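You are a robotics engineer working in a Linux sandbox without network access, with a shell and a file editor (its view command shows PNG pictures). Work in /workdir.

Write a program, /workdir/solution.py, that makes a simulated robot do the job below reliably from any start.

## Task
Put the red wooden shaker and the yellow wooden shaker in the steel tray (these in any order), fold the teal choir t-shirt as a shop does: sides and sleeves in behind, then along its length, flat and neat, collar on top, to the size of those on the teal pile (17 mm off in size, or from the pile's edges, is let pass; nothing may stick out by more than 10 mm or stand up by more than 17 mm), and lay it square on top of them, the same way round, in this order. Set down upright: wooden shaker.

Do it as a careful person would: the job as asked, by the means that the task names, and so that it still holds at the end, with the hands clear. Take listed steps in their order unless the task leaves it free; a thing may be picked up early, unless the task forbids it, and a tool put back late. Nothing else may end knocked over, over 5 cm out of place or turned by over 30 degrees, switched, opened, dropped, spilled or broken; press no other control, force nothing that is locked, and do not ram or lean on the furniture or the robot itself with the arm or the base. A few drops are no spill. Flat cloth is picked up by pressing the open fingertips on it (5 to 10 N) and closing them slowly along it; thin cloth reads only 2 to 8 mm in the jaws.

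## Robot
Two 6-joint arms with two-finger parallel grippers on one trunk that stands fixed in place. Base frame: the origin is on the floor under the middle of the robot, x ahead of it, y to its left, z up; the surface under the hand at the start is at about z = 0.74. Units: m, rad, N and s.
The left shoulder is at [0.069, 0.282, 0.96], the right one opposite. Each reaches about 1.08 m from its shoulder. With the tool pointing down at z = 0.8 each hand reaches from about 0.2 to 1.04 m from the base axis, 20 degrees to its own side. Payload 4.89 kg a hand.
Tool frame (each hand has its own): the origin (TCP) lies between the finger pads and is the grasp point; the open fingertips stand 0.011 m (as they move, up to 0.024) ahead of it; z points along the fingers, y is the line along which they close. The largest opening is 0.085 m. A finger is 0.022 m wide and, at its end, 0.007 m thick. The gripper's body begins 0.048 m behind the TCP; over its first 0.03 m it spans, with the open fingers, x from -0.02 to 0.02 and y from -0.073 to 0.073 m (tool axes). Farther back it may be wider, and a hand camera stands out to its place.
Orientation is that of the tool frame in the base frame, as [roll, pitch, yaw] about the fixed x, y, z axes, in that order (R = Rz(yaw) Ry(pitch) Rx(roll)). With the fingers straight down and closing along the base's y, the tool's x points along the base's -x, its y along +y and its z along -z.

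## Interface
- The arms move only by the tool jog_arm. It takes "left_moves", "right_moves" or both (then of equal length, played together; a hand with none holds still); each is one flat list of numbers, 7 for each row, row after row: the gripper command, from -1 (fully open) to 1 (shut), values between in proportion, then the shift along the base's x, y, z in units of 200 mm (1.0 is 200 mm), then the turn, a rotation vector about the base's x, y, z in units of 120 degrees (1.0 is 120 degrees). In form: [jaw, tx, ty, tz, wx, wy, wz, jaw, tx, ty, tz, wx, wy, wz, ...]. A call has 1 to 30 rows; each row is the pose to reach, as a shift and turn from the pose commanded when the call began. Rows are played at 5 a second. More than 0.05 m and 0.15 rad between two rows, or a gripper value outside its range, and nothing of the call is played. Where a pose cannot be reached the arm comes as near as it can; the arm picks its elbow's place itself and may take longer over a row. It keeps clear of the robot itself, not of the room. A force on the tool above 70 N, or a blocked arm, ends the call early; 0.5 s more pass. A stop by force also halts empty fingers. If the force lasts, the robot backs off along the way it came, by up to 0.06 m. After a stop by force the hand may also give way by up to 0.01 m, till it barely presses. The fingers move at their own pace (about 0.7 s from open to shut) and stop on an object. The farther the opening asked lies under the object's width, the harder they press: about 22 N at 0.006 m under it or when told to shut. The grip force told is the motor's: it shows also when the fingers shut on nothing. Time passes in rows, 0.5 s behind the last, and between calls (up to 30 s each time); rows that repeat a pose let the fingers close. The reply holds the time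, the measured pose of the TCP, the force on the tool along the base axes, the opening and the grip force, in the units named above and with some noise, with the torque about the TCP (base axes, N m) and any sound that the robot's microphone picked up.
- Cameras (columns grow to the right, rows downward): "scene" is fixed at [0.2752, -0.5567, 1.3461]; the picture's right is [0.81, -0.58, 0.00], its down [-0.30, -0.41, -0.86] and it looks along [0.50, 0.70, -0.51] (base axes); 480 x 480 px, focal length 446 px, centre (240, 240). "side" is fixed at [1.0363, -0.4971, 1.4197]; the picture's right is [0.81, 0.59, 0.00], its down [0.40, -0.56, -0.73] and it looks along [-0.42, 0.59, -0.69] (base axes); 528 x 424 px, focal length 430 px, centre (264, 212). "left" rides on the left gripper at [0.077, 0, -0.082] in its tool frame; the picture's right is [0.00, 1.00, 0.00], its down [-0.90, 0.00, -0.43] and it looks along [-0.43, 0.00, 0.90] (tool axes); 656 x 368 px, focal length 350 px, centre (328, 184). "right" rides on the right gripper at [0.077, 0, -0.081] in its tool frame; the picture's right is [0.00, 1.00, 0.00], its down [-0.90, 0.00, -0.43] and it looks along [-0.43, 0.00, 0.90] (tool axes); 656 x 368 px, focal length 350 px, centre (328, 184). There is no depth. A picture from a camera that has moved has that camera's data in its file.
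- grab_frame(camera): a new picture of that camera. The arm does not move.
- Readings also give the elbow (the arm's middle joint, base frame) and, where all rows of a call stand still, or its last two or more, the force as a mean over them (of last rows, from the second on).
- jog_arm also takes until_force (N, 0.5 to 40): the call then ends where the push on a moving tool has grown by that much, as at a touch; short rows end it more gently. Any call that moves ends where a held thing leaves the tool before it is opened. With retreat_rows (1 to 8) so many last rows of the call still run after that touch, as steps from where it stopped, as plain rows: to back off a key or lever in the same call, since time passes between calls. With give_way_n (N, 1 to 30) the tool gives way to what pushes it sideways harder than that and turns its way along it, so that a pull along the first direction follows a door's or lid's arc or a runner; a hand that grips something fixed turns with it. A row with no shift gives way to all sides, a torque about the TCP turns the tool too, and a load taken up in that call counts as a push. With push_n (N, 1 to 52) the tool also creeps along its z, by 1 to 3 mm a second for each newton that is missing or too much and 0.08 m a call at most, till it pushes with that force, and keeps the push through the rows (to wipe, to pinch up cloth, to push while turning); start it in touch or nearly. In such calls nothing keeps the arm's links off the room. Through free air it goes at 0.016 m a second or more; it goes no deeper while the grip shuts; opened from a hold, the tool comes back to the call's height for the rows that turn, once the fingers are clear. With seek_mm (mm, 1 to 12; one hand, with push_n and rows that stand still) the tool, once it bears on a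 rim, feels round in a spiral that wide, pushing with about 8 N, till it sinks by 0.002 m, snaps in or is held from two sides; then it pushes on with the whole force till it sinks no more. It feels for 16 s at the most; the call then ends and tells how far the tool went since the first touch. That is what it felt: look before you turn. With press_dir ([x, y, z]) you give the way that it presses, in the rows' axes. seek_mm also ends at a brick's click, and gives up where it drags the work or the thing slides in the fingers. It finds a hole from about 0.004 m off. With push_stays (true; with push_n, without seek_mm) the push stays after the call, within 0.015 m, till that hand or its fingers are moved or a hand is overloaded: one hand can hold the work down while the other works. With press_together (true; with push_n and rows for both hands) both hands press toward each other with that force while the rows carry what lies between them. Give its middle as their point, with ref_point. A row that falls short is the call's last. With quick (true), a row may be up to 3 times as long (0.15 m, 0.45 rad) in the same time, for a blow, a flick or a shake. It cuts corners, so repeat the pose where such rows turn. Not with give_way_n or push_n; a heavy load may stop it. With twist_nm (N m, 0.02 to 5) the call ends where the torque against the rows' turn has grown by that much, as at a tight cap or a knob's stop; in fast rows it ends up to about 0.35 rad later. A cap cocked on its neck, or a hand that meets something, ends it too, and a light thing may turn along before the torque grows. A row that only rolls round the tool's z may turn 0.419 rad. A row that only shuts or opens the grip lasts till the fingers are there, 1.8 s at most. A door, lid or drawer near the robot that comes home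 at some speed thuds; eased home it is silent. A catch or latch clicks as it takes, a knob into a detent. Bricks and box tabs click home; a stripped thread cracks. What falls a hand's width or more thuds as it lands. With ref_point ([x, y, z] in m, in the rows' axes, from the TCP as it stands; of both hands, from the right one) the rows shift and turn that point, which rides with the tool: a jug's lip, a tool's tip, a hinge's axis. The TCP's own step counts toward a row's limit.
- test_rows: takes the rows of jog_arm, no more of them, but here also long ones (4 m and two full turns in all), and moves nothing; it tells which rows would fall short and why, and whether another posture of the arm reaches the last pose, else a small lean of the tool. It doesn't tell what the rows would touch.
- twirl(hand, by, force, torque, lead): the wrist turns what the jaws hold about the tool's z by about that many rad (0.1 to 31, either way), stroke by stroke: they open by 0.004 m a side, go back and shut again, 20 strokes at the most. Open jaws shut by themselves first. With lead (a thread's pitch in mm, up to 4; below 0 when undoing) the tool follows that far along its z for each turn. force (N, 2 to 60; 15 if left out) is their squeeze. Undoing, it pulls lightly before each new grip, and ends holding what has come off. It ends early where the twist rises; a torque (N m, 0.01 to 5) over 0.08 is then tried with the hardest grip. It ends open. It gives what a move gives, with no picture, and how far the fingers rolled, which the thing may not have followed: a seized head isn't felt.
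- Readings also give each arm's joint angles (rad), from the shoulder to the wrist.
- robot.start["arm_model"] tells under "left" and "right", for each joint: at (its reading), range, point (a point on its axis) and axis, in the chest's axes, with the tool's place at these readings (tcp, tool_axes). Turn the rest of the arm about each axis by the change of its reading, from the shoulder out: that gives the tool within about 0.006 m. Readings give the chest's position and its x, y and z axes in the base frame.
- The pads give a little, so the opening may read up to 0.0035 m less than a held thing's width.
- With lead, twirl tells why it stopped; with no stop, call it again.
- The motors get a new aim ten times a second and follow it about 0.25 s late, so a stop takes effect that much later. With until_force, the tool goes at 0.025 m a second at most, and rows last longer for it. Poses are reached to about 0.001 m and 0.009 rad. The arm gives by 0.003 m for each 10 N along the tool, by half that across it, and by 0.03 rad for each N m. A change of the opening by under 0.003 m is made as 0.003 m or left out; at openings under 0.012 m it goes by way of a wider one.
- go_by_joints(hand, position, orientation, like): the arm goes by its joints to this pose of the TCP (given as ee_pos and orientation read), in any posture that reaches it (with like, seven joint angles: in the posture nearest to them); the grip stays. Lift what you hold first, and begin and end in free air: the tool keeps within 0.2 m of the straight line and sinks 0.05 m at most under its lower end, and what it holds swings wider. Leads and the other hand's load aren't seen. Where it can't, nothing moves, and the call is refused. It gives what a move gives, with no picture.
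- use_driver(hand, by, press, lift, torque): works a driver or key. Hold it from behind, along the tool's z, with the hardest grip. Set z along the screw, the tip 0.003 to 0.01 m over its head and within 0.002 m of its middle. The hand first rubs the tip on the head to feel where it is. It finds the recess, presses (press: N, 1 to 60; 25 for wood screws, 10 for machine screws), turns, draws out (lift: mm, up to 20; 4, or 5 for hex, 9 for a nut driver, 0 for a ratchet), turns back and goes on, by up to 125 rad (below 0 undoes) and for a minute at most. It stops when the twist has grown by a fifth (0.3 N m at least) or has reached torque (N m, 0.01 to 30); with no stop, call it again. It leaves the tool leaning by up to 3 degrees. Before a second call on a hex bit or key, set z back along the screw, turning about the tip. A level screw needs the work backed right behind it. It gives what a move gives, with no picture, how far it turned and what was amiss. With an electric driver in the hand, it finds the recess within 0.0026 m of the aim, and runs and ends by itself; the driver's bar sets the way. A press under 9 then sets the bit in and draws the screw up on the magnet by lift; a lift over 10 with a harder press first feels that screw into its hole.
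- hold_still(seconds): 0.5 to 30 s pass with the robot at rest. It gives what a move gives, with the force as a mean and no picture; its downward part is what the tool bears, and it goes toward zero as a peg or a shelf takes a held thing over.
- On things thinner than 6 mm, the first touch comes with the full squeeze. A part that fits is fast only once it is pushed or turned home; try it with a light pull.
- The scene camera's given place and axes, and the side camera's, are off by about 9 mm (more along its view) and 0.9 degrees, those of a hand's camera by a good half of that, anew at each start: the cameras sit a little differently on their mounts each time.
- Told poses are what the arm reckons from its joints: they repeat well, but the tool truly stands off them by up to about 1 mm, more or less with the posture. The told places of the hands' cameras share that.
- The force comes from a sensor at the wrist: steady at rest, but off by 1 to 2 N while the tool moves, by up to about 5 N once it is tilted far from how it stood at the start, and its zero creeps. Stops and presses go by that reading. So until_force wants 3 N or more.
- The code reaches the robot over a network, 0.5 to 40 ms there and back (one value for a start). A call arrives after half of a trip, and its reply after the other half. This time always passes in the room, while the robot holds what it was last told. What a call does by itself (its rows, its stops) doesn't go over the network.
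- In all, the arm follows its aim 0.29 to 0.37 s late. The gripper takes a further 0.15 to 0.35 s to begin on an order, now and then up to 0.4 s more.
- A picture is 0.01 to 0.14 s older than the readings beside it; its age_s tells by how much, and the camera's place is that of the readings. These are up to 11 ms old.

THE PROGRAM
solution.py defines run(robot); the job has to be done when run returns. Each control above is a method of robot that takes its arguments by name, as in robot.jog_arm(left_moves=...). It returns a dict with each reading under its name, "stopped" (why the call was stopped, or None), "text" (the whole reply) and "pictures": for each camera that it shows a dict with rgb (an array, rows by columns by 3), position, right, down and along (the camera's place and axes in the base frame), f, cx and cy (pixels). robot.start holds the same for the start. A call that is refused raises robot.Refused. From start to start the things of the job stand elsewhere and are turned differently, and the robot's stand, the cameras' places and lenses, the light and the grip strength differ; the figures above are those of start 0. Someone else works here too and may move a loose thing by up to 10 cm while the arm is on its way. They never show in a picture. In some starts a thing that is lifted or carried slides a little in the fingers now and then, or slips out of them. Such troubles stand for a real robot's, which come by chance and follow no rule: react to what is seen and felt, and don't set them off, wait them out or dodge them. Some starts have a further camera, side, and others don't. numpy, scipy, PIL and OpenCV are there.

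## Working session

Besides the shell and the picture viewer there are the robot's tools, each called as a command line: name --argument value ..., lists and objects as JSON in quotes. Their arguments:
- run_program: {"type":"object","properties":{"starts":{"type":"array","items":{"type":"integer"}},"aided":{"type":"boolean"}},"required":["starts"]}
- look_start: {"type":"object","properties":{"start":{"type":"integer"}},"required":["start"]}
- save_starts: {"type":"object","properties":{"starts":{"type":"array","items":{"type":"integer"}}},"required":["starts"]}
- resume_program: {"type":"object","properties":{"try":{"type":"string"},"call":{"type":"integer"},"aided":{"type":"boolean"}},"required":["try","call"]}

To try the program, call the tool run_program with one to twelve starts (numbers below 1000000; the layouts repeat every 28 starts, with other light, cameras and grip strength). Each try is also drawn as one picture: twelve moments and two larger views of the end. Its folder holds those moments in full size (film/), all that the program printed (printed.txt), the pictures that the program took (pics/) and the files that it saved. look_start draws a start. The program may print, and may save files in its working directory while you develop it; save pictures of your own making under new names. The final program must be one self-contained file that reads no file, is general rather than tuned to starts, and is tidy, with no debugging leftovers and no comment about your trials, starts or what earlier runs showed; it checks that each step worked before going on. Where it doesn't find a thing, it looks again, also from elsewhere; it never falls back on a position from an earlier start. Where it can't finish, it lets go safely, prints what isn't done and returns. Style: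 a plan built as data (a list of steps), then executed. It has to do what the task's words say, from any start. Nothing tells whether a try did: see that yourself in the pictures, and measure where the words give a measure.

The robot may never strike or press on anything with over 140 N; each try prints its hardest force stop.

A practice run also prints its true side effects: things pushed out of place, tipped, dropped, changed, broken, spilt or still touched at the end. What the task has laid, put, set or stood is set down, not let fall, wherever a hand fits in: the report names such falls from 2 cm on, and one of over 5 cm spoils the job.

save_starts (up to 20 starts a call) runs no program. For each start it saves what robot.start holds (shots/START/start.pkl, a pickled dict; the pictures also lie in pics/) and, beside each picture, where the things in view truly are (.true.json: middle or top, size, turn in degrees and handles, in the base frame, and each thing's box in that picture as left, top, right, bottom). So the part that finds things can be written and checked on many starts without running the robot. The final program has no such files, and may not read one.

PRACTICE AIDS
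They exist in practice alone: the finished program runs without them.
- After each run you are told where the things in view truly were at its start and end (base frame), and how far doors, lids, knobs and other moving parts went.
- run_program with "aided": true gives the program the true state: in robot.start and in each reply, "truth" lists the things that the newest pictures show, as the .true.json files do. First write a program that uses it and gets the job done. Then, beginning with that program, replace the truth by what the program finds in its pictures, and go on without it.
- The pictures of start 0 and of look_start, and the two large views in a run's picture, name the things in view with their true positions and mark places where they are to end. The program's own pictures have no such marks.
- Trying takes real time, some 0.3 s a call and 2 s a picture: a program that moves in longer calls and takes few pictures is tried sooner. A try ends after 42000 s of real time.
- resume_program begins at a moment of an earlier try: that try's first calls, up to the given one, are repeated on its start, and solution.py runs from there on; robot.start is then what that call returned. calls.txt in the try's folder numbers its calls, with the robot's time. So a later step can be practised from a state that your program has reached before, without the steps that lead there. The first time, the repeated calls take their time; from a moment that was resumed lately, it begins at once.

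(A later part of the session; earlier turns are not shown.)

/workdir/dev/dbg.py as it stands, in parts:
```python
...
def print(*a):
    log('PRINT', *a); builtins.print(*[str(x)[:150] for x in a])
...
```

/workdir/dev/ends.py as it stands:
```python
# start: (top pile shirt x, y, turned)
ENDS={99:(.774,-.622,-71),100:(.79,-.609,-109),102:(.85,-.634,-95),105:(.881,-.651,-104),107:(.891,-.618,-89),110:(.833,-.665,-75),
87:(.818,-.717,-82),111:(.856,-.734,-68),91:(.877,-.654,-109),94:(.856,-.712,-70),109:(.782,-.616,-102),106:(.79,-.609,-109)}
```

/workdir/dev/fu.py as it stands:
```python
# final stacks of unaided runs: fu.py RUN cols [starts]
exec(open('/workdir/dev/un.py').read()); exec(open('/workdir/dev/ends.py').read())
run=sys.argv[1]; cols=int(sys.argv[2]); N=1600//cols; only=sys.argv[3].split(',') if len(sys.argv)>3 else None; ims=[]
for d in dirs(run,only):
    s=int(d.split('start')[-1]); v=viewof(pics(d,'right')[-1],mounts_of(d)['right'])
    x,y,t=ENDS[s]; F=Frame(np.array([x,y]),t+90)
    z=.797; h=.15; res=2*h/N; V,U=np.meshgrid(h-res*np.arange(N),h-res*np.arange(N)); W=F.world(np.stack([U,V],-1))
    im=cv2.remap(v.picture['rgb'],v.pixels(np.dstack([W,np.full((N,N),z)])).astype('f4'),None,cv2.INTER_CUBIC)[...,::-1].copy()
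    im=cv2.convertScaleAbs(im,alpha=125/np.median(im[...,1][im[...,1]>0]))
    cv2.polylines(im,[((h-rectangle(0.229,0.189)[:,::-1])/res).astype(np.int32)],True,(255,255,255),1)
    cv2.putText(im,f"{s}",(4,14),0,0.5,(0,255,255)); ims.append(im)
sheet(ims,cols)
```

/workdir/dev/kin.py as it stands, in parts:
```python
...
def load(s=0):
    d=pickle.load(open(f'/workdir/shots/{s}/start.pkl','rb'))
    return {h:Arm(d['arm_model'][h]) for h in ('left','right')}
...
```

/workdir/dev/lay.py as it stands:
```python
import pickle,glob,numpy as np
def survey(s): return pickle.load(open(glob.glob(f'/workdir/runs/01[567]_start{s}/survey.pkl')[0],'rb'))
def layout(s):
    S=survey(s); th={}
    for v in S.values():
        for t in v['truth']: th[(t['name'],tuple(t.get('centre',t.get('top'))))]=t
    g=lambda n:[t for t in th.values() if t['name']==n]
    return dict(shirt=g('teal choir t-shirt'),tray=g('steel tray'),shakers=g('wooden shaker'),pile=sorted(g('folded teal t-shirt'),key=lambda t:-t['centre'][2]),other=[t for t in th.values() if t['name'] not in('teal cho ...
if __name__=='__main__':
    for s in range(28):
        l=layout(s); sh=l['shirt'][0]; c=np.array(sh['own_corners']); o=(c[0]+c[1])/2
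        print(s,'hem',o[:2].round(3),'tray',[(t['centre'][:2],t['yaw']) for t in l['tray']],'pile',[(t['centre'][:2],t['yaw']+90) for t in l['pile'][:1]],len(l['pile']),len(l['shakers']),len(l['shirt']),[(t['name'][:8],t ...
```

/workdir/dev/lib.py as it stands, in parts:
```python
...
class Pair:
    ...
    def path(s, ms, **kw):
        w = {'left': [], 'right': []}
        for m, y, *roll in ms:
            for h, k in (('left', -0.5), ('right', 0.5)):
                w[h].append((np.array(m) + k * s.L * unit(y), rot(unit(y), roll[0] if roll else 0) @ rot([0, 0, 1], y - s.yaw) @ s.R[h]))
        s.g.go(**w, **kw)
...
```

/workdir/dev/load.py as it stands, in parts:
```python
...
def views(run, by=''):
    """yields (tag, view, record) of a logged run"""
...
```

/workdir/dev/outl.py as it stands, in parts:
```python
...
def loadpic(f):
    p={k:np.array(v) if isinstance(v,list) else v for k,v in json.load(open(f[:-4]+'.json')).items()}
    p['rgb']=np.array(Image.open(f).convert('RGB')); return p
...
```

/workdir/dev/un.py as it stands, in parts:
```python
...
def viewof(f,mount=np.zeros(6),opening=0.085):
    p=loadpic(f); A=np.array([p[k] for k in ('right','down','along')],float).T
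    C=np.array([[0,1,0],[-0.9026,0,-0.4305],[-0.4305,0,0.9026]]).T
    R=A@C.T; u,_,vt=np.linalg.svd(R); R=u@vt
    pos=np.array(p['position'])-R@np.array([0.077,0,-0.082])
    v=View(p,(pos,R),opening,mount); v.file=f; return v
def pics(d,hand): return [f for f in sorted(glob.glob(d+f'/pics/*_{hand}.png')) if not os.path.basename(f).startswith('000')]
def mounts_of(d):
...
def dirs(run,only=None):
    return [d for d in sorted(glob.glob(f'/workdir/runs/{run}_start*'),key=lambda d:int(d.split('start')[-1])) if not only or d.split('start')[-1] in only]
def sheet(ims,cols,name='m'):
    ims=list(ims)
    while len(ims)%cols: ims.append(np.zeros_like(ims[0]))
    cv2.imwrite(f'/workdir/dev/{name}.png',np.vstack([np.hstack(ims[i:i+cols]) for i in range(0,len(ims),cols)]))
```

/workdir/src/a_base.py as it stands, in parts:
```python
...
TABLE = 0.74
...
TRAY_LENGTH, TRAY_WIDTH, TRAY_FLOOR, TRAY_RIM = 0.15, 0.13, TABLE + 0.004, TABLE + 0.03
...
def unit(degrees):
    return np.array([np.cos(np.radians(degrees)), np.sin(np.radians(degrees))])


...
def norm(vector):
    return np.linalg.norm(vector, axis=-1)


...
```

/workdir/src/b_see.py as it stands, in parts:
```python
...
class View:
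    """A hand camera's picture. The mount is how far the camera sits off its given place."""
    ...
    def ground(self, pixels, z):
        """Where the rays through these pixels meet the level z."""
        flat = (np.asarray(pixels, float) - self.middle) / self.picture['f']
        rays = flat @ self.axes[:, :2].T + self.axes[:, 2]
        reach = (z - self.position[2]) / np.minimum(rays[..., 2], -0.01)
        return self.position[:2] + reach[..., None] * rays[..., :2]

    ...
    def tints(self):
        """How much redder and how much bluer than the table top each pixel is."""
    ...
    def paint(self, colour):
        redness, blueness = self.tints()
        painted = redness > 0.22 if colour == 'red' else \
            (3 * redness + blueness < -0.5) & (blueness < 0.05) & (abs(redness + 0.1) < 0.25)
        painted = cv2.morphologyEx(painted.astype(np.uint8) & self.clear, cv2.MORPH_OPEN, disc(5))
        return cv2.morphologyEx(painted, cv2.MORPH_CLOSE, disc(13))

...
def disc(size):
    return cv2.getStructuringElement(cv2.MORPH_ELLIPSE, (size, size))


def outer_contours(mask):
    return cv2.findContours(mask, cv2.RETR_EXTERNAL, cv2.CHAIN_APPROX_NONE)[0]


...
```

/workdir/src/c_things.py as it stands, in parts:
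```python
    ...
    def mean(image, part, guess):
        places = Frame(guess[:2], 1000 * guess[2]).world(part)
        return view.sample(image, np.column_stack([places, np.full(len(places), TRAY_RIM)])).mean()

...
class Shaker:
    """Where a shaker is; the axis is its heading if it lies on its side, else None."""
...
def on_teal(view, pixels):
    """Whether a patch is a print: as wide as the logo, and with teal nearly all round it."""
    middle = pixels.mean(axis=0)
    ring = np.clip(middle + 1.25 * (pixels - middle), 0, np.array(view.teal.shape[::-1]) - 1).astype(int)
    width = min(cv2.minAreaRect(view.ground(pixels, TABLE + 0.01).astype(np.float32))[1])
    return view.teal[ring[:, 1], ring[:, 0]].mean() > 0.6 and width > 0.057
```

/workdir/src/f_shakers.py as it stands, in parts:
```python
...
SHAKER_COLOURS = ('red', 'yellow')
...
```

View /workdir/dev/m.png

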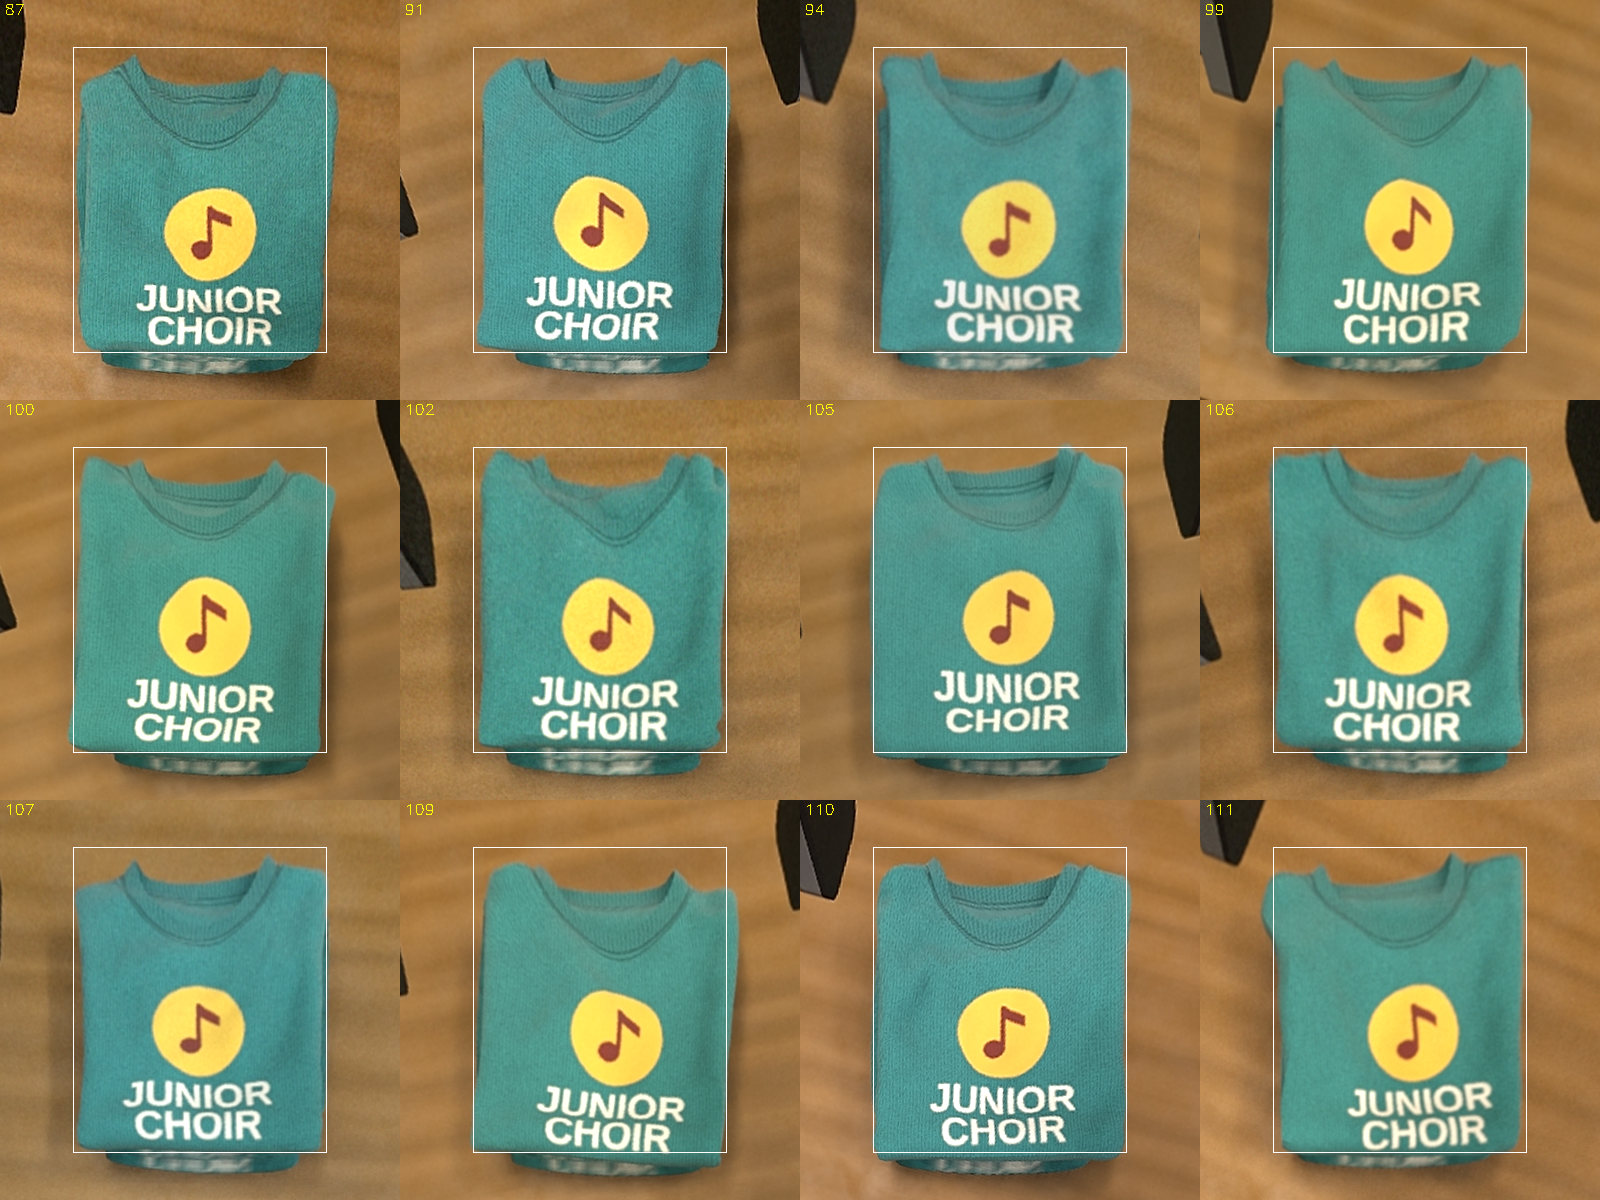

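```bash
cd /workdir; cat > dev/t32.py <<'E'
exec(open('/workdir/dev/load.py').read())
from collections import Counter
C=Counter()
for tag,v,r in views('029_start82'):
    print(tag,r['by'],r['w'],[(t['name'],t.get('colour'),np.round(t['centre'],3)) for t in r['truth'] if 'shaker' in t['name']])
print([t for t in r['truth']][:3])
E
python dev/t32.py | cut -c1-260 | head -40; nproc; ls runs | cut -d_ -f1 | sort | uniq -c | tail -14
```

```text
029_start82:003 tune_camera/search 0.085 [('wooden shaker', None, array([0.73 , 0.009, 0.77 ])), ('wooden shaker', None, array([0.675, 0.118, 0.77 ]))]
029_start82:006 survey/tune_camera 0.085 [('wooden shaker', None, array([0.73 , 0.009, 0.77 ])), ('wooden shaker', None, array([0.675, 0.118, 0.77 ]))]
029_start82:008 sight_pile/search 0.085 [('wooden shaker', None, array([0.73 , 0.009, 0.77 ])), ('wooden shaker', None, array([0.675, 0.118, 0.77 ]))]
029_start82:012 tune_camera/search 0.085 [('wooden shaker', None, array([0.73 , 0.009, 0.77 ])), ('wooden shaker', None, array([0.675, 0.118, 0.77 ]))]
029_start82:015 survey/tune_camera 0.085 [('wooden shaker', None, array([0.73 , 0.009, 0.77 ])), ('wooden shaker', None, array([0.675, 0.118, 0.77 ]))]
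029_start82:017 look_at_shakers/search 0.085 [('wooden shaker', None, array([0.73 , 0.009, 0.77 ])), ('wooden shaker', None, array([0.675, 0.118, 0.77 ]))]
029_start82:019 move_shaker/take_shaker 0.085 [('wooden shaker', None, array([0.73 , 0.009, 0.77 ])), ('wooden shaker', None, array([0.675, 0.118, 0.77 ]))]
029_start82:025 put_shaker_in_tray/move_shaker 0.041 [('wooden shaker', None, array([0.73 , 0.009, 0.77 ])), ('wooden shaker', None, array([0.675, 0.118, 0.77 ]))]
029_start82:027 put_shaker_in_tray/move_shaker 0.041 [('wooden shaker', None, array([0.839, 0.079, 0.815])), ('wooden shaker', None, array([0.675, 0.118, 0.77 ]))]
029_start82:035 look_at_shakers/search 0.085 [('wooden shaker', None, array([0.974, 0.166, 0.774])), ('wooden shaker', None, array([0.675, 0.118, 0.77 ]))]
029_start82:037 look_closely/search 0.085 [('wooden shaker', None, array([0.974, 0.166, 0.774])), ('wooden shaker', None, array([0.675, 0.118, 0.77 ]))]
029_start82:039 move_shaker/take_shaker 0.085 [('wooden shaker', None, array([0.974, 0.166, 0.774])), ('wooden shaker', None, array([0.675, 0.118, 0.77 ]))]
029_start82:045 put_shaker_in_tray/move_shaker 0.0413 [('wooden shaker', None, array([0.974, 0.166, 0.774])), ('wooden shaker', None, array([0.675, 0.118, 0.77 ]))]
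029_start82:047 put_shaker_in_tray/move_shaker 0.0413 [('wooden shaker', None, array([0.974, 0.166, 0.774])), ('wooden shaker', None, array([0.81 , 0.135, 0.815]))]
029_start82:056 look_at_shakers/search 0.085 [('wooden shaker', None, array([0.974, 0.166, 0.774])), ('wooden shaker', None, array([0.675, 0.118, 0.77 ]))]
029_start82:058 look_closely/search 0.085 [('wooden shaker', None, array([0.974, 0.166, 0.774])), ('wooden shaker', None, array([0.675, 0.118, 0.77 ]))]
029_start82:060 move_shaker/take_shaker 0.085 [('wooden shaker', None, array([0.974, 0.166, 0.774])), ('wooden shaker', None, array([0.675, 0.118, 0.77 ]))]
029_start82:066 put_shaker_in_tray/move_shaker 0.041 [('wooden shaker', None, array([0.974, 0.166, 0.774])), ('wooden shaker', None, array([0.675, 0.118, 0.77 ]))]
029_start82:068 put_shaker_in_tray/move_shaker 0.041 [('wooden shaker', None, array([0.974, 0.166, 0.774])), ('wooden shaker', None, array([0.81 , 0.135, 0.815]))]
029_start82:077 look_at_shakers/search 0.085 [('wooden shaker', None, array([0.974, 0.166, 0.774])), ('wooden shaker', None, array([0.675, 0.118, 0.77 ]))]
029_start82:079 look_closely/search 0.085 [('wooden shaker', None, array([0.974, 0.166, 0.774])), ('wooden shaker', None, array([0.675, 0.118, 0.77 ]))]
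029_start82:081 move_shaker/take_shaker 0.085 [('wooden shaker', None, array([0.974, 0.166, 0.774])), ('wooden shaker', None, array([0.675, 0.118, 0.77 ]))]
029_start82:086 put_shaker_in_tray/move_shaker 0.041 [('wooden shaker', None, array([0.974, 0.166, 0.774])), ('wooden shaker', None, array([0.676, 0.119, 0.77 ]))]
029_start82:093 look_at_shakers/search 0.0846 [('wooden shaker', None, array([0.974, 0.166, 0.774])), ('wooden shaker', None, array([0.677, 0.119, 0.77 ]))]
029_start82:096 look_closely/search 0.0846 [('wooden shaker', None, array([0.974, 0.166, 0.774])), ('wooden shaker', None, array([0.677, 0.119, 0.77 ]))]
029_start82:098 move_shaker/take_shaker 0.0846 [('wooden shaker', None, array([0.974, 0.166, 0.774])), ('wooden shaker', None, array([0.677, 0.119, 0.77 ]))]
029_start82:103 put_shaker_in_tray/move_shaker 0.041 [('wooden shaker', None, array([0.974, 0.166, 0.774])), ('wooden shaker', None, array([0.677, 0.121, 0.77 ]))]
029_start82:105 put_shaker_in_tray/move_shaker 0.041 [('wooden shaker', None, array([0.974, 0.166, 0.774])), ('wooden shaker', None, array([0.81 , 0.136, 0.815]))]
029_start82:113 look_at_shakers/search 0.085 [('wooden shaker', None, array([0.974, 0.166, 0.774])), ('wooden shaker', None, array([0.677, 0.12 , 0.77 ]))]
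029_start82:116 look_closely/search 0.085 [('wooden shaker', None, array([0.974, 0.166, 0.774])), ('wooden shaker', None, array([0.677, 0.12 , 0.77 ]))]
029_start82:118 move_shaker/take_shaker 0.085 [('wooden shaker', None, array([0.974, 0.166, 0.774])), ('wooden shaker', None, array([0.677, 0.12 , 0.77 ]))]
029_start82:123 put_shaker_in_tray/move_shaker 0.041 [('wooden shaker', None, array([0.974, 0.166, 0.774])), ('wooden shaker', None, array([0.677, 0.12 , 0.77 ]))]
029_start82:129 look_at_shakers/search 0.0846 [('wooden shaker', None, array([0.974, 0.166, 0.774])), ('wooden shaker', None, array([0.737, 0.13 , 0.77 ]))]
029_start82:132 look_closely/search 0.0846 [('wooden shaker', None, array([0.974, 0.166, 0.774])), ('wooden shaker', None, array([0.737, 0.13 , 0.77 ]))]
029_start82:134 move_shaker/take_shaker 0.0846 [('wooden shaker', None, array([0.974, 0.166, 0.774])), ('wooden shaker', None, array([0.737, 0.13 , 0.77 ]))]
029_start82:139 put_shaker_in_tray/move_shaker 0.0417 [('wooden shaker', None, array([0.974, 0.166, 0.774])), ('wooden shaker', None, array([0.737, 0.13 , 0.77 ]))]
029_start82:141 put_shaker_in_tray/move_shaker 0.0417 [('wooden shaker', None, array([0.974, 0.166, 0.774])), ('wooden shaker', None, array([0.812, 0.138, 0.814]))]
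029_start82:149 look_at_shakers/search 0.085 [('wooden shaker', None, array([0.974, 0.166, 0.774])), ('wooden shaker', None, array([0.737, 0.13 , 0.77 ]))]
029_start82:151 look_closely/search 0.085 [('wooden shaker', None, array([0.974, 0.166, 0.774])), ('wooden shaker', None, array([0.737, 0.13 , 0.77 ]))]
029_start82:153 move_shaker/take_shaker 0.085 [('wooden shaker', None, array([0.974, 0.166, 0.774])), ('wooden shaker', None, array([0.737, 0.13 , 0.77 ]))]
2
      4 017
      4 018
     12 019
     12 020
     12 021
      5 022
      5 023
     12 024
     12 025
      1 026
      1 027
     12 028
     12 029
     12 030
```

```bash
cd /workdir; cat > dev/t33.py <<'E'
exec(open('/workdir/dev/un.py').read())
D=[]
for run in ('020','021','022','023','024','025','028','029'):
    for d in dirs(run):
        if not os.path.exists(d+'/views.txt'): continue
        fs=[f for f in sorted(glob.glob(d+'/pics/*.png')) if not os.path.basename(f).startswith('000')]
        for f,l in zip(fs,open(d+'/views.txt')):
            r=json.loads(l)
            if any(k in r['by'] for k in ('look_at_shakers','look_closely','take_shaker')) and 'left' in f and 'mount' in r and np.any(r['mount']) and r.get('truth'):
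                T=[np.array(t['centre']) for t in r['truth'] if 'shaker' in t['name']]
                tray=[np.array(t['centre']) for t in r['truth'] if 'steel' in t['name']]
                D.append((f,r['pose'],r['w'],r['mount'],r['by'],T))
for d in dirs('030'):
    last=os.path.basename(pics(d,'right')[-1])
    for f in pics(d,'left'):
        if os.path.basename(f)>last: D.append((f,None,.085,mounts_of(d)['left'],'end',None))
pickle.dump(D,open('/workdir/dev/shk.pkl','wb')); print(len(D))
ims=[]
d='/workdir/runs/030_start106'
for n in (183,187,189):
    v=viewof(glob.glob(d+f'/pics/{n}_*.png')[0]); a,b=v.tints()
    ims+=[cv2.applyColorMap(np.clip(a*160,0,255).astype('u1'),cv2.COLORMAP_JET),cv2.applyColorMap(np.clip(-(3*a+b)*100,0,255).astype('u1'),cv2.COLORMAP_JET)]
sheet(ims,2)
E
python dev/t33.py
```

```text
890
```

View /workdir/dev/m.png

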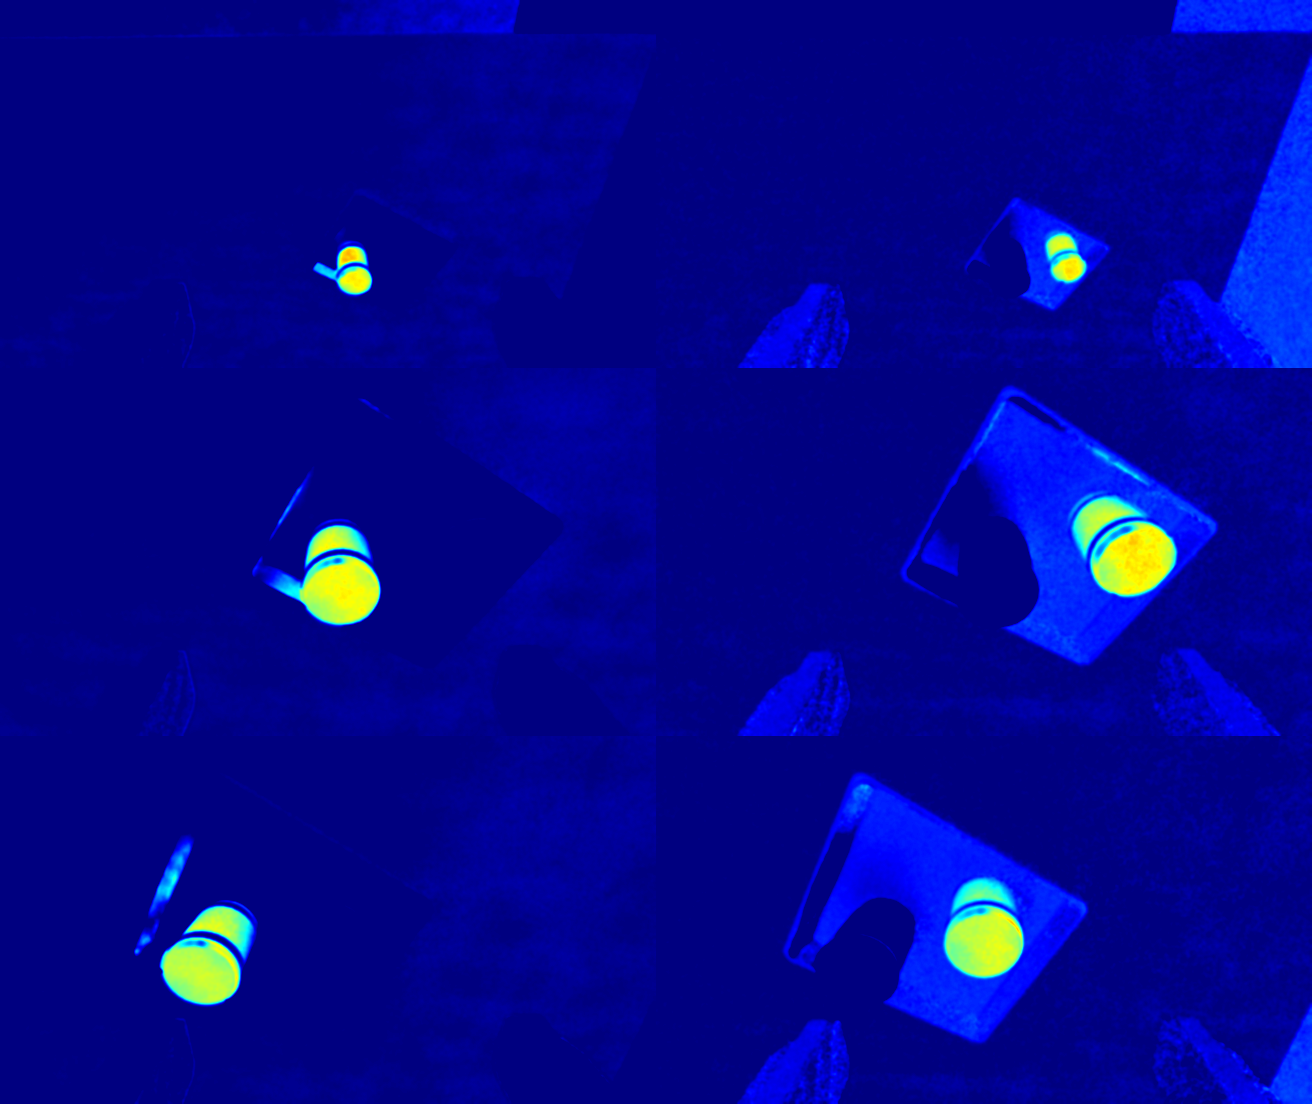

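```bash
cd /workdir; cat > dev/t34.py <<'E'
exec(open('/workdir/dev/un.py').read())
cv2.setNumThreads(1)
D=pickle.load(open('/workdir/dev/shk.pkl','rb'))
def allfits(view,pixels,loss):
    ways = unit(np.arange(0, 360, 15)); extents = (pixels @ ways).max(axis=0); start = view.ground(pixels.mean(axis=0), TABLE + 0.03)
    def misfit(guess):
        rims = Shaker(guess[:2], *(1000 * guess[2:])).rims()
        return ((view.pixels(rims) @ ways).max(axis=0) - extents) * norm(rims[0] - view.position) / view.picture['f']
    F=[least_squares(misfit, np.array([*start, *axis]), loss=loss, f_scale=0.002, diff_step=1e-3) for axis in ([], [0.03], [0.09], [0.15])]
    L=min(F[1:],key=lambda f:f.cost)
    return [(f.x,f.cost,f.fun) for f in (F[0],L)]
def blobs(view,colour,variant):
    px=view.picture['f'] / (view.position[2] - TRAY_RIM)
    cm = disc(int(0.005 * px) * 2 + 1)
    painted=view.paint(colour)
    if variant in ('thr','both'):
        a,b=view.tints(); s=a if colour=='red' else -(3*a+b)
        raw=(s>(0.22 if colour=='red' else .5))&(painted>0)
        strong=cv2.dilate(np.where(raw,s,0).astype('f4'),np.ones((int(.03*px)*2+1,)*2,np.uint8))
        painted=(raw&(s>0.5*strong)).astype('u1')
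        painted=cv2.morphologyEx(cv2.morphologyEx(painted, cv2.MORPH_OPEN, disc(5)), cv2.MORPH_CLOSE, disc(13))
    painted = cv2.morphologyEx(painted, cv2.MORPH_CLOSE, cm)
    cv2.drawContours(painted, outer_contours(painted), -1, 1, cv2.FILLED)
    k=disc(int(0.011 * px) * 2 + 1) if variant in ('open','both') else cm
    contours = outer_contours(cv2.morphologyEx(painted, cv2.MORPH_OPEN, k))
    around = cv2.erode(view.clear, disc(7)); out=[]
    for contour in contours:
        pixels = cv2.convexHull(contour)[:, 0]
        area = cv2.contourArea(view.ground(pixels, TABLE + 0.04).astype(np.float32))
        if around[pixels[:, 1], pixels[:, 0]].all() and 0.0008 < area < 0.008 and not on_teal(view, pixels): out.append(pixels.astype(float))
    return out
def job(i):
    f,pose,w,m,by,T=D[i]
    v=viewof(f,np.array(m)) if pose is None else View(loadpic(f),[np.array(x) for x in pose],w,np.array(m))
    R={}
    try:
        for var in ('cur','thr','open','both'):
            R[var]={c:[allfits(v,p,'soft_l1') for p in blobs(v,c,var)] for c in SHAKER_COLOURS}
    except Trouble: return None
    return R
from multiprocessing import Pool
with Pool(2) as p: R=p.map(job,range(len(D)),8)
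pickle.dump(R,open('/workdir/dev/shk_fits.pkl','wb'))
E
export OMP_NUM_THREADS=1 OPENBLAS_NUM_THREADS=1; time python dev/t34.py
```

```text
real	4m17.260s
user	8m14.150s
sys	0m10.189s
```

```bash
cd /workdir; cat > dev/t35.py <<'E'
import pickle,numpy as np,os,sys
D=pickle.load(open('/workdir/dev/shk.pkl','rb')); R=pickle.load(open('/workdir/dev/shk_fits.pkl','rb'))
for var in ('cur','thr','open','both'):
    n=0; wrong=[]; errs=[]; ratio={0:[],1:[]}; none=0
    for (f,pose,w,m,by,T),r in zip(D,R):
        if r is None: continue
        for c,fits in r[var].items():
            cand=[]
            for S,L in fits:
                b=S if S[1]<=1.5*L[1] else L
                mis=np.median(abs(b[2]))
                if mis<.003: cand.append((mis,b,S,L))
            if not cand: none+=1; continue
            mis,b,S,L=min(cand,key=lambda x:x[0]); n+=1
            if T is None: lying=False; e=0
            else:
                if not T: continue
                t=min(T,key=lambda t:np.linalg.norm(t[:2]-b[0][:2])); lying=t[2]<.768; e=np.linalg.norm(t[:2]-b[0][:2])
            tag=f.split('/')[-3]+':'+os.path.basename(f)[:3]
            if e>.03: wrong.append((tag,c,'far',round(e,3))); continue
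            ratio[int(lying)].append(np.log(S[1]/L[1]))
            if lying!=(len(b[0])==3): wrong.append((tag,c,'lying' if lying else 'standing',by[:12],round(S[1]/L[1],2)))
            elif T is not None: errs.append(e)
    print(var,'found',n,'none',none,'wrong',len(wrong),'err mm',np.round(1000*np.percentile(errs,[50,90,99,100]),1))
    for k in (0,1): print('   ratio',k,len(ratio[k]),np.round(np.exp(np.percentile(ratio[k],[0,1,10,50,90,99,100])),2))
    for w in wrong: print('    ',w)
E
python dev/t35.py
```

```text
cur found 1146 none 634 wrong 38 err mm [ 2.   3.9  5.7 21.5]
   ratio 0 989 [0.01 0.02 0.03 0.14 0.96 2.26 3.26]
   ratio 1 157 [  3.03   6.37  10.03  49.28  84.28 118.33 119.48]
     ('023_start27:082', 'yellow', 'standing', 'look_at_shak', np.float64(2.0))
     ('023_start27:084', 'yellow', 'standing', 'look_closely', np.float64(1.53))
     ('024_start4:034', 'yellow', 'standing', 'look_at_shak', np.float64(2.27))
     ('024_start27:048', 'yellow', 'standing', 'look_at_shak', np.float64(1.64))
     ('024_start27:060', 'yellow', 'standing', 'look_at_shak', np.float64(1.69))
     ('024_start27:082', 'yellow', 'standing', 'look_at_shak', np.float64(1.65))
     ('024_start27:084', 'yellow', 'standing', 'look_closely', np.float64(1.54))
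     ('025_start1:050', 'yellow', 'standing', 'look_at_shak', np.float64(1.59))
     ('025_start1:069', 'yellow', 'standing', 'look_at_shak', np.float64(1.63))
     ('025_start4:035', 'yellow', 'standing', 'look_at_shak', np.float64(2.26))
     ('025_start27:049', 'yellow', 'standing', 'look_at_shak', np.float64(1.69))
     ('025_start27:054', 'yellow', 'standing', 'look_at_shak', np.float64(1.64))
     ('025_start27:061', 'yellow', 'standing', 'look_at_shak', np.float64(1.68))
     ('025_start27:083', 'yellow', 'standing', 'look_at_shak', np.float64(1.71))
     ('025_start27:085', 'yellow', 'standing', 'look_closely', np.float64(1.52))
     ('028_start34:072', 'red', 'standing', 'look_closely', np.float64(2.49))
     ('028_start40:072', 'red', 'standing', 'look_closely', np.float64(2.31))
     ('028_start53:054', 'yellow', 'standing', 'look_at_shak', np.float64(1.6))
     ('028_start54:034', 'red', 'standing', 'look_at_shak', np.float64(2.26))
     ('028_start54:059', 'red', 'standing', 'look_at_shak', np.float64(1.88))
     ('028_start54:080', 'red', 'standing', 'look_at_shak', np.float64(1.8))
     ('028_start54:085', 'red', 'standing', 'look_at_shak', np.float64(3.26))
     ('028_start55:048', 'yellow', 'standing', 'look_at_shak', np.float64(1.65))
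     ('028_start55:060', 'yellow', 'standing', 'look_at_shak', np.float64(1.69))
     ('028_start55:082', 'yellow', 'standing', 'look_at_shak', np.float64(2.07))
     ('029_start57:047', 'yellow', 'standing', 'look_at_shak', np.float64(1.72))
     ('029_start57:049', 'yellow', 'standing', 'look_closely', np.float64(1.52))
     ('029_start57:066', 'yellow', 'standing', 'look_at_shak', np.float64(1.81))
     ('029_start59:061', 'red', 'standing', 'look_closely', np.float64(2.81))
     ('029_start60:034', 'yellow', 'standing', 'look_at_shak', np.float64(2.46))
     ('029_start75:178', 'yellow', 'standing', 'look_at_shak', np.float64(1.53))
     ('030_start102:179', 'yellow', 'standing', 'end', np.float64(1.63))
     ('030_start102:183', 'red', 'standing', 'end', np.float64(2.77))
     ('030_start106:183', 'yellow', 'standing', 'end', np.float64(2.71))
     ('030_start106:187', 'red', 'standing', 'end', np.float64(1.66))
     ('030_start109:178', 'yellow', 'standing', 'end', np.float64(2.71))
     ('030_start111:205', 'yellow', 'standing', 'end', np.float64(2.41))
     ('030_start111:207', 'yellow', 'standing', 'end', np.float64(1.63))
thr found 1091 none 689 wrong 36 err mm [ 2.4  4.5  7.2 21.4]
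   ratio 0 939 [0.01 0.01 0.02 0.14 0.33 0.59 4.65]
   ratio 1 151 [ 0.29  0.3   0.5   5.16 15.47 26.28 29.06]
     ('021_start2:055', 'yellow', 'lying', 'move_shaker/', np.float64(0.72))
     ('021_start4:053', 'yellow', 'standing', 'look_closely', np.float64(2.84))
     ('021_start14:072', 'yellow', 'lying', 'stand_up/tak', np.float64(0.32))
     ('021_start14:097', 'yellow', 'lying', 'stand_up/tak', np.float64(0.32))
     ('021_start14:122', 'yellow', 'lying', 'stand_up/tak', np.float64(0.29))
     ('021_start14:146', 'yellow', 'lying', 'stand_up/tak', np.float64(0.31))
     ('021_start14:170', 'yellow', 'lying', 'stand_up/tak', np.float64(0.31))
     ('021_start14:193', 'yellow', 'lying', 'stand_up/tak', np.float64(0.32))
     ('021_start14:216', 'yellow', 'lying', 'stand_up/tak', np.float64(0.31))
     ('021_start14:239', 'yellow', 'lying', 'stand_up/tak', np.float64(0.31))
     ('021_start14:261', 'yellow', 'lying', 'stand_up/tak', np.float64(0.32))
     ('021_start16:046', 'red', 'lying', 'look_closely', np.float64(0.68))
     ('021_start16:071', 'red', 'lying', 'move_shaker/', np.float64(0.31))
     ('021_start16:092', 'red', 'lying', 'move_shaker/', np.float64(0.35))
     ('021_start16:092', 'yellow', 'far', np.float64(0.032))
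     ('021_start16:113', 'red', 'lying', 'look_closely', np.float64(0.63))
     ('021_start16:115', 'red', 'lying', 'move_shaker/', np.float64(0.97))
     ('021_start16:132', 'red', 'lying', 'look_closely', np.float64(0.64))
     ('021_start16:135', 'red', 'lying', 'move_shaker/', np.float64(0.95))
     ('021_start16:135', 'yellow', 'standing', 'move_shaker/', np.float64(3.88))
     ('021_start16:152', 'red', 'lying', 'look_closely', np.float64(0.66))
     ('021_start16:154', 'red', 'lying', 'move_shaker/', np.float64(0.97))
     ('021_start16:154', 'yellow', 'standing', 'move_shaker/', np.float64(3.91))
     ('021_start16:171', 'red', 'lying', 'look_closely', np.float64(0.63))
     ('021_start16:173', 'red', 'lying', 'move_shaker/', np.float64(1.22))
     ('021_start16:173', 'yellow', 'standing', 'move_shaker/', np.float64(4.27))
     ('021_start16:190', 'red', 'lying', 'look_closely', np.float64(0.63))
     ('021_start16:193', 'red', 'lying', 'move_shaker/', np.float64(0.97))
     ('021_start16:193', 'yellow', 'standing', 'move_shaker/', np.float64(4.65))
     ('021_start16:213', 'red', 'lying', 'move_shaker/', np.float64(0.3))
     ('021_start16:225', 'red', 'lying', 'move_shaker/', np.float64(0.3))
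     ('021_start16:235', 'red', 'lying', 'look_closely', np.float64(0.67))
     ('022_start4:055', 'red', 'lying', 'look_closely', np.float64(0.51))
     ('022_start4:075', 'red', 'lying', 'look_closely', np.float64(0.5))
     ('022_start4:096', 'red', 'lying', 'stand_up/tak', np.float64(0.4))
     ('022_start6:070', 'yellow', 'lying', 'stand_up/tak', np.float64(0.46))
open found 1170 none 610 wrong 30 err mm [ 2.1  4.2  6.7 21.5]
   ratio 0 1000 [0.01 0.01 0.03 0.11 0.53 2.14 3.27]
   ratio 1 170 [ 0.31  0.33  2.31  7.21 11.54 16.   17.62]
     ('021_start14:097', 'yellow', 'lying', 'stand_up/tak', np.float64(0.35))
     ('021_start14:122', 'yellow', 'lying', 'stand_up/tak', np.float64(0.34))
     ('021_start14:146', 'yellow', 'lying', 'stand_up/tak', np.float64(0.34))
     ('021_start14:170', 'yellow', 'lying', 'stand_up/tak', np.float64(0.36))
     ('021_start14:193', 'yellow', 'lying', 'stand_up/tak', np.float64(0.37))
     ('021_start14:216', 'yellow', 'lying', 'stand_up/tak', np.float64(0.31))
     ('021_start14:239', 'yellow', 'lying', 'stand_up/tak', np.float64(0.31))
     ('021_start14:261', 'yellow', 'lying', 'stand_up/tak', np.float64(0.36))
     ('021_start16:213', 'red', 'lying', 'move_shaker/', np.float64(1.25))
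     ('021_start16:225', 'red', 'lying', 'move_shaker/', np.float64(1.44))
     ('023_start27:048', 'yellow', 'standing', 'look_at_shak', np.float64(1.97))
     ('023_start27:060', 'yellow', 'standing', 'look_at_shak', np.float64(2.14))
     ('024_start1:034', 'yellow', 'standing', 'look_at_shak', np.float64(1.8))
     ('024_start4:034', 'yellow', 'standing', 'look_at_shak', np.float64(2.51))
     ('024_start27:048', 'yellow', 'standing', 'look_at_shak', np.float64(1.89))
     ('024_start27:060', 'yellow', 'standing', 'look_at_shak', np.float64(2.31))
     ('025_start1:050', 'yellow', 'standing', 'look_at_shak', np.float64(1.9))
     ('025_start4:035', 'yellow', 'standing', 'look_at_shak', np.float64(2.27))
     ('025_start27:049', 'yellow', 'standing', 'look_at_shak', np.float64(1.92))
     ('025_start27:061', 'yellow', 'standing', 'look_at_shak', np.float64(2.29))
     ('028_start54:034', 'red', 'standing', 'look_at_shak', np.float64(1.58))
     ('028_start54:059', 'red', 'standing', 'look_at_shak', np.float64(1.54))
     ('028_start54:085', 'red', 'standing', 'look_at_shak', np.float64(3.27))
     ('028_start55:048', 'yellow', 'standing', 'look_at_shak', np.float64(2.2))
     ('028_start55:060', 'yellow', 'standing', 'look_at_shak', np.float64(2.28))
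     ('029_start57:044', 'yellow', 'standing', 'look_at_shak', np.float64(2.14))
     ('029_start60:034', 'yellow', 'standing', 'look_at_shak', np.float64(2.37))
     ('030_start102:179', 'yellow', 'standing', 'end', np.float64(1.55))
     ('030_start106:183', 'yellow', 'standing', 'end', np.float64(2.4))
     ('030_start109:178', 'yellow', 'standing', 'end', np.float64(2.59))
both found 897 none 883 wrong 24 err mm [ 2.5  4.7  6.7 21.4]
   ratio 0 829 [1.000e-02 1.000e-02 2.000e-02 1.400e-01 3.700e-01 6.700e-01 1.105e+01]
   ratio 1 68 [0.35 0.36 0.65 1.74 2.41 2.63 2.7 ]
     ('021_start2:055', 'yellow', 'lying', 'move_shaker/', np.float64(0.36))
     ('021_start2:081', 'yellow', 'lying', 'move_shaker/', np.float64(1.47))
     ('021_start2:130', 'yellow', 'lying', 'move_shaker/', np.float64(1.31))
     ('021_start6:030', 'yellow', 'lying', 'look_closely', np.float64(0.7))
     ('021_start6:050', 'yellow', 'lying', 'look_closely', np.float64(0.52))
     ('021_start12:053', 'red', 'lying', 'move_shaker/', np.float64(0.7))
     ('021_start12:061', 'red', 'lying', 'move_shaker/', np.float64(0.73))
     ('021_start12:069', 'red', 'lying', 'move_shaker/', np.float64(0.7))
     ('021_start12:077', 'red', 'lying', 'move_shaker/', np.float64(0.71))
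     ('021_start12:085', 'red', 'lying', 'move_shaker/', np.float64(0.73))
     ('021_start12:093', 'red', 'lying', 'move_shaker/', np.float64(0.72))
     ('021_start12:104', 'red', 'lying', 'move_shaker/', np.float64(0.69))
     ('021_start12:112', 'red', 'lying', 'move_shaker/', np.float64(0.71))
     ('021_start12:120', 'red', 'lying', 'move_shaker/', np.float64(0.72))
     ('021_start16:069', 'red', 'lying', 'look_closely', np.float64(0.45))
     ('021_start16:193', 'red', 'lying', 'move_shaker/', np.float64(0.35))
     ('021_start16:237', 'red', 'lying', 'look_closely', np.float64(0.57))
     ('022_start4:096', 'red', 'lying', 'stand_up/tak', np.float64(0.5))
     ('022_start6:030', 'yellow', 'lying', 'look_closely', np.float64(1.18))
     ('022_start6:052', 'yellow', 'lying', 'look_closely', np.float64(1.13))
     ('022_start6:054', 'yellow', 'lying', 'move_shaker/', np.float64(1.46))
     ('022_start6:070', 'yellow', 'lying', 'stand_up/tak', np.float64(0.44))
     ('028_start54:069', 'red', 'standing', 'move_shaker/', np.float64(8.63))
     ('028_start54:090', 'red', 'standing', 'move_shaker/', np.float64(11.05))
```

```bash
cd /workdir; cat > dev/t36.py <<'E'
exec(open('/workdir/dev/un.py').read())
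D=pickle.load(open('/workdir/dev/shk.pkl','rb')); R=pickle.load(open('/workdir/dev/shk_fits.pkl','rb'))
rows=[]
for (f,pose,w,m,by,T),r in zip(D,R):
    if r is None: continue
    for c,fits in r['cur'].items():
        for S,L in fits:
            if T is None: lying=False
            else:
                if not T: continue
                t=min(T,key=lambda t:np.linalg.norm(t[:2]-S[0][:2])); lying=t[2]<.768
                if np.linalg.norm(t[:2]-S[0][:2])>.035: continue
            if min(np.median(abs(S[2])),np.median(abs(L[2])))<.003: rows.append((S[1]/L[1],lying,f,c,S,L,pose,w,m))
st=sorted([r for r in rows if not r[1]],key=lambda r:-r[0]); ly=sorted([r for r in rows if r[1]],key=lambda r:r[0])
print('standing',[(round(r[0],1),round(1000*np.median(abs(r[4][2])),1)) for r in st[:40]])
print('lying',[(round(r[0],1),round(1000*np.median(abs(r[4][2])),1)) for r in ly[:20]])
ims=[]
for ratio,lying,f,c,S,L,pose,w,m in st[:18]+ly[:6]:
    v=viewof(f,np.array(m)) if pose is None else View(loadpic(f),[np.array(x) for x in pose],w,np.array(m))
    im=v.picture['rgb'][...,::-1].copy(); P=v.pixels(Shaker(S[0]).rims()); mid=P.mean(0); k=260/(2.4*np.ptp(P,axis=0).max())
    A=np.array([[k,0,130-k*mid[0]],[0,k,130-k*mid[1]]]); o=cv2.warpAffine(im,A,(260,260),flags=cv2.INTER_CUBIC)
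    mk_=cv2.warpAffine(v.paint(c)*255,A,(260,260)); cv2.drawContours(o,outer_contours((mk_>127).astype('u1')),-1,(255,255,255),1)
    cv2.polylines(o,[cv2.convexHull(((P-mid)*k+130).astype(np.int32))],True,(255,0,0),1)
    cv2.putText(o,f"{'L' if lying else 'S'} {ratio:.1f} {f.split('/')[-3]}",(2,12),0,.42,(0,255,255)); ims.append(o)
sheet(ims,6)
E
python dev/t36.py | sed 's/np.float64//g'
```

```text
standing [((3.3), (2.9)), ((2.8), (7.0)), ((2.8), (4.3)), ((2.7), (3.1)), ((2.7), (2.8)), ((2.5), (3.1)), ((2.5), (3.1)), ((2.4), (2.9)), ((2.3), (3.8)), ((2.3), (3.9)), ((2.3), (4.0)), ((2.3), (2.3)), ((2.1), (2.7)), ((2.0), (2.7)), ((1.9), (2.7)), ((1.8), (2.4)), ((1.8), (2.6)), ((1.8), (2.1)), ((1.7), (3.0)), ((1.7), (2.3)), ((1.7), (2.4)), ((1.7), (5.1)), ((1.7), (5.0)), ((1.7), (4.9)), ((1.7), (4.8)), ((1.7), (2.1)), ((1.6), (3.1)), ((1.6), (4.7)), ((1.6), (2.6)), ((1.6), (4.9)), ((1.6), (2.6)), ((1.6), (1.9)), ((1.6), (2.2)), ((1.6), (2.7)), ((1.6), (3.6)), ((1.5), (1.7)), ((1.5), (1.5)), ((1.5), (2.1)), ((1.5), (1.5)), ((1.5), (2.3))]
lying [((0.8), (3.3)), ((0.8), (3.3)), ((0.8), (3.3)), ((0.8), (3.3)), ((0.8), (3.3)), ((0.8), (3.4)), ((0.9), (3.3)), ((0.9), (3.8)), ((3.0), (5.9)), ((5.1), (7.9)), ((7.6), (6.4)), ((7.8), (6.1)), ((7.9), (6.0)), ((8.1), (4.5)), ((8.3), (4.9)), ((8.8), (6.0)), ((8.8), (5.5)), ((8.9), (6.1)), ((9.0), (6.0)), ((9.0), (6.0))]
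```

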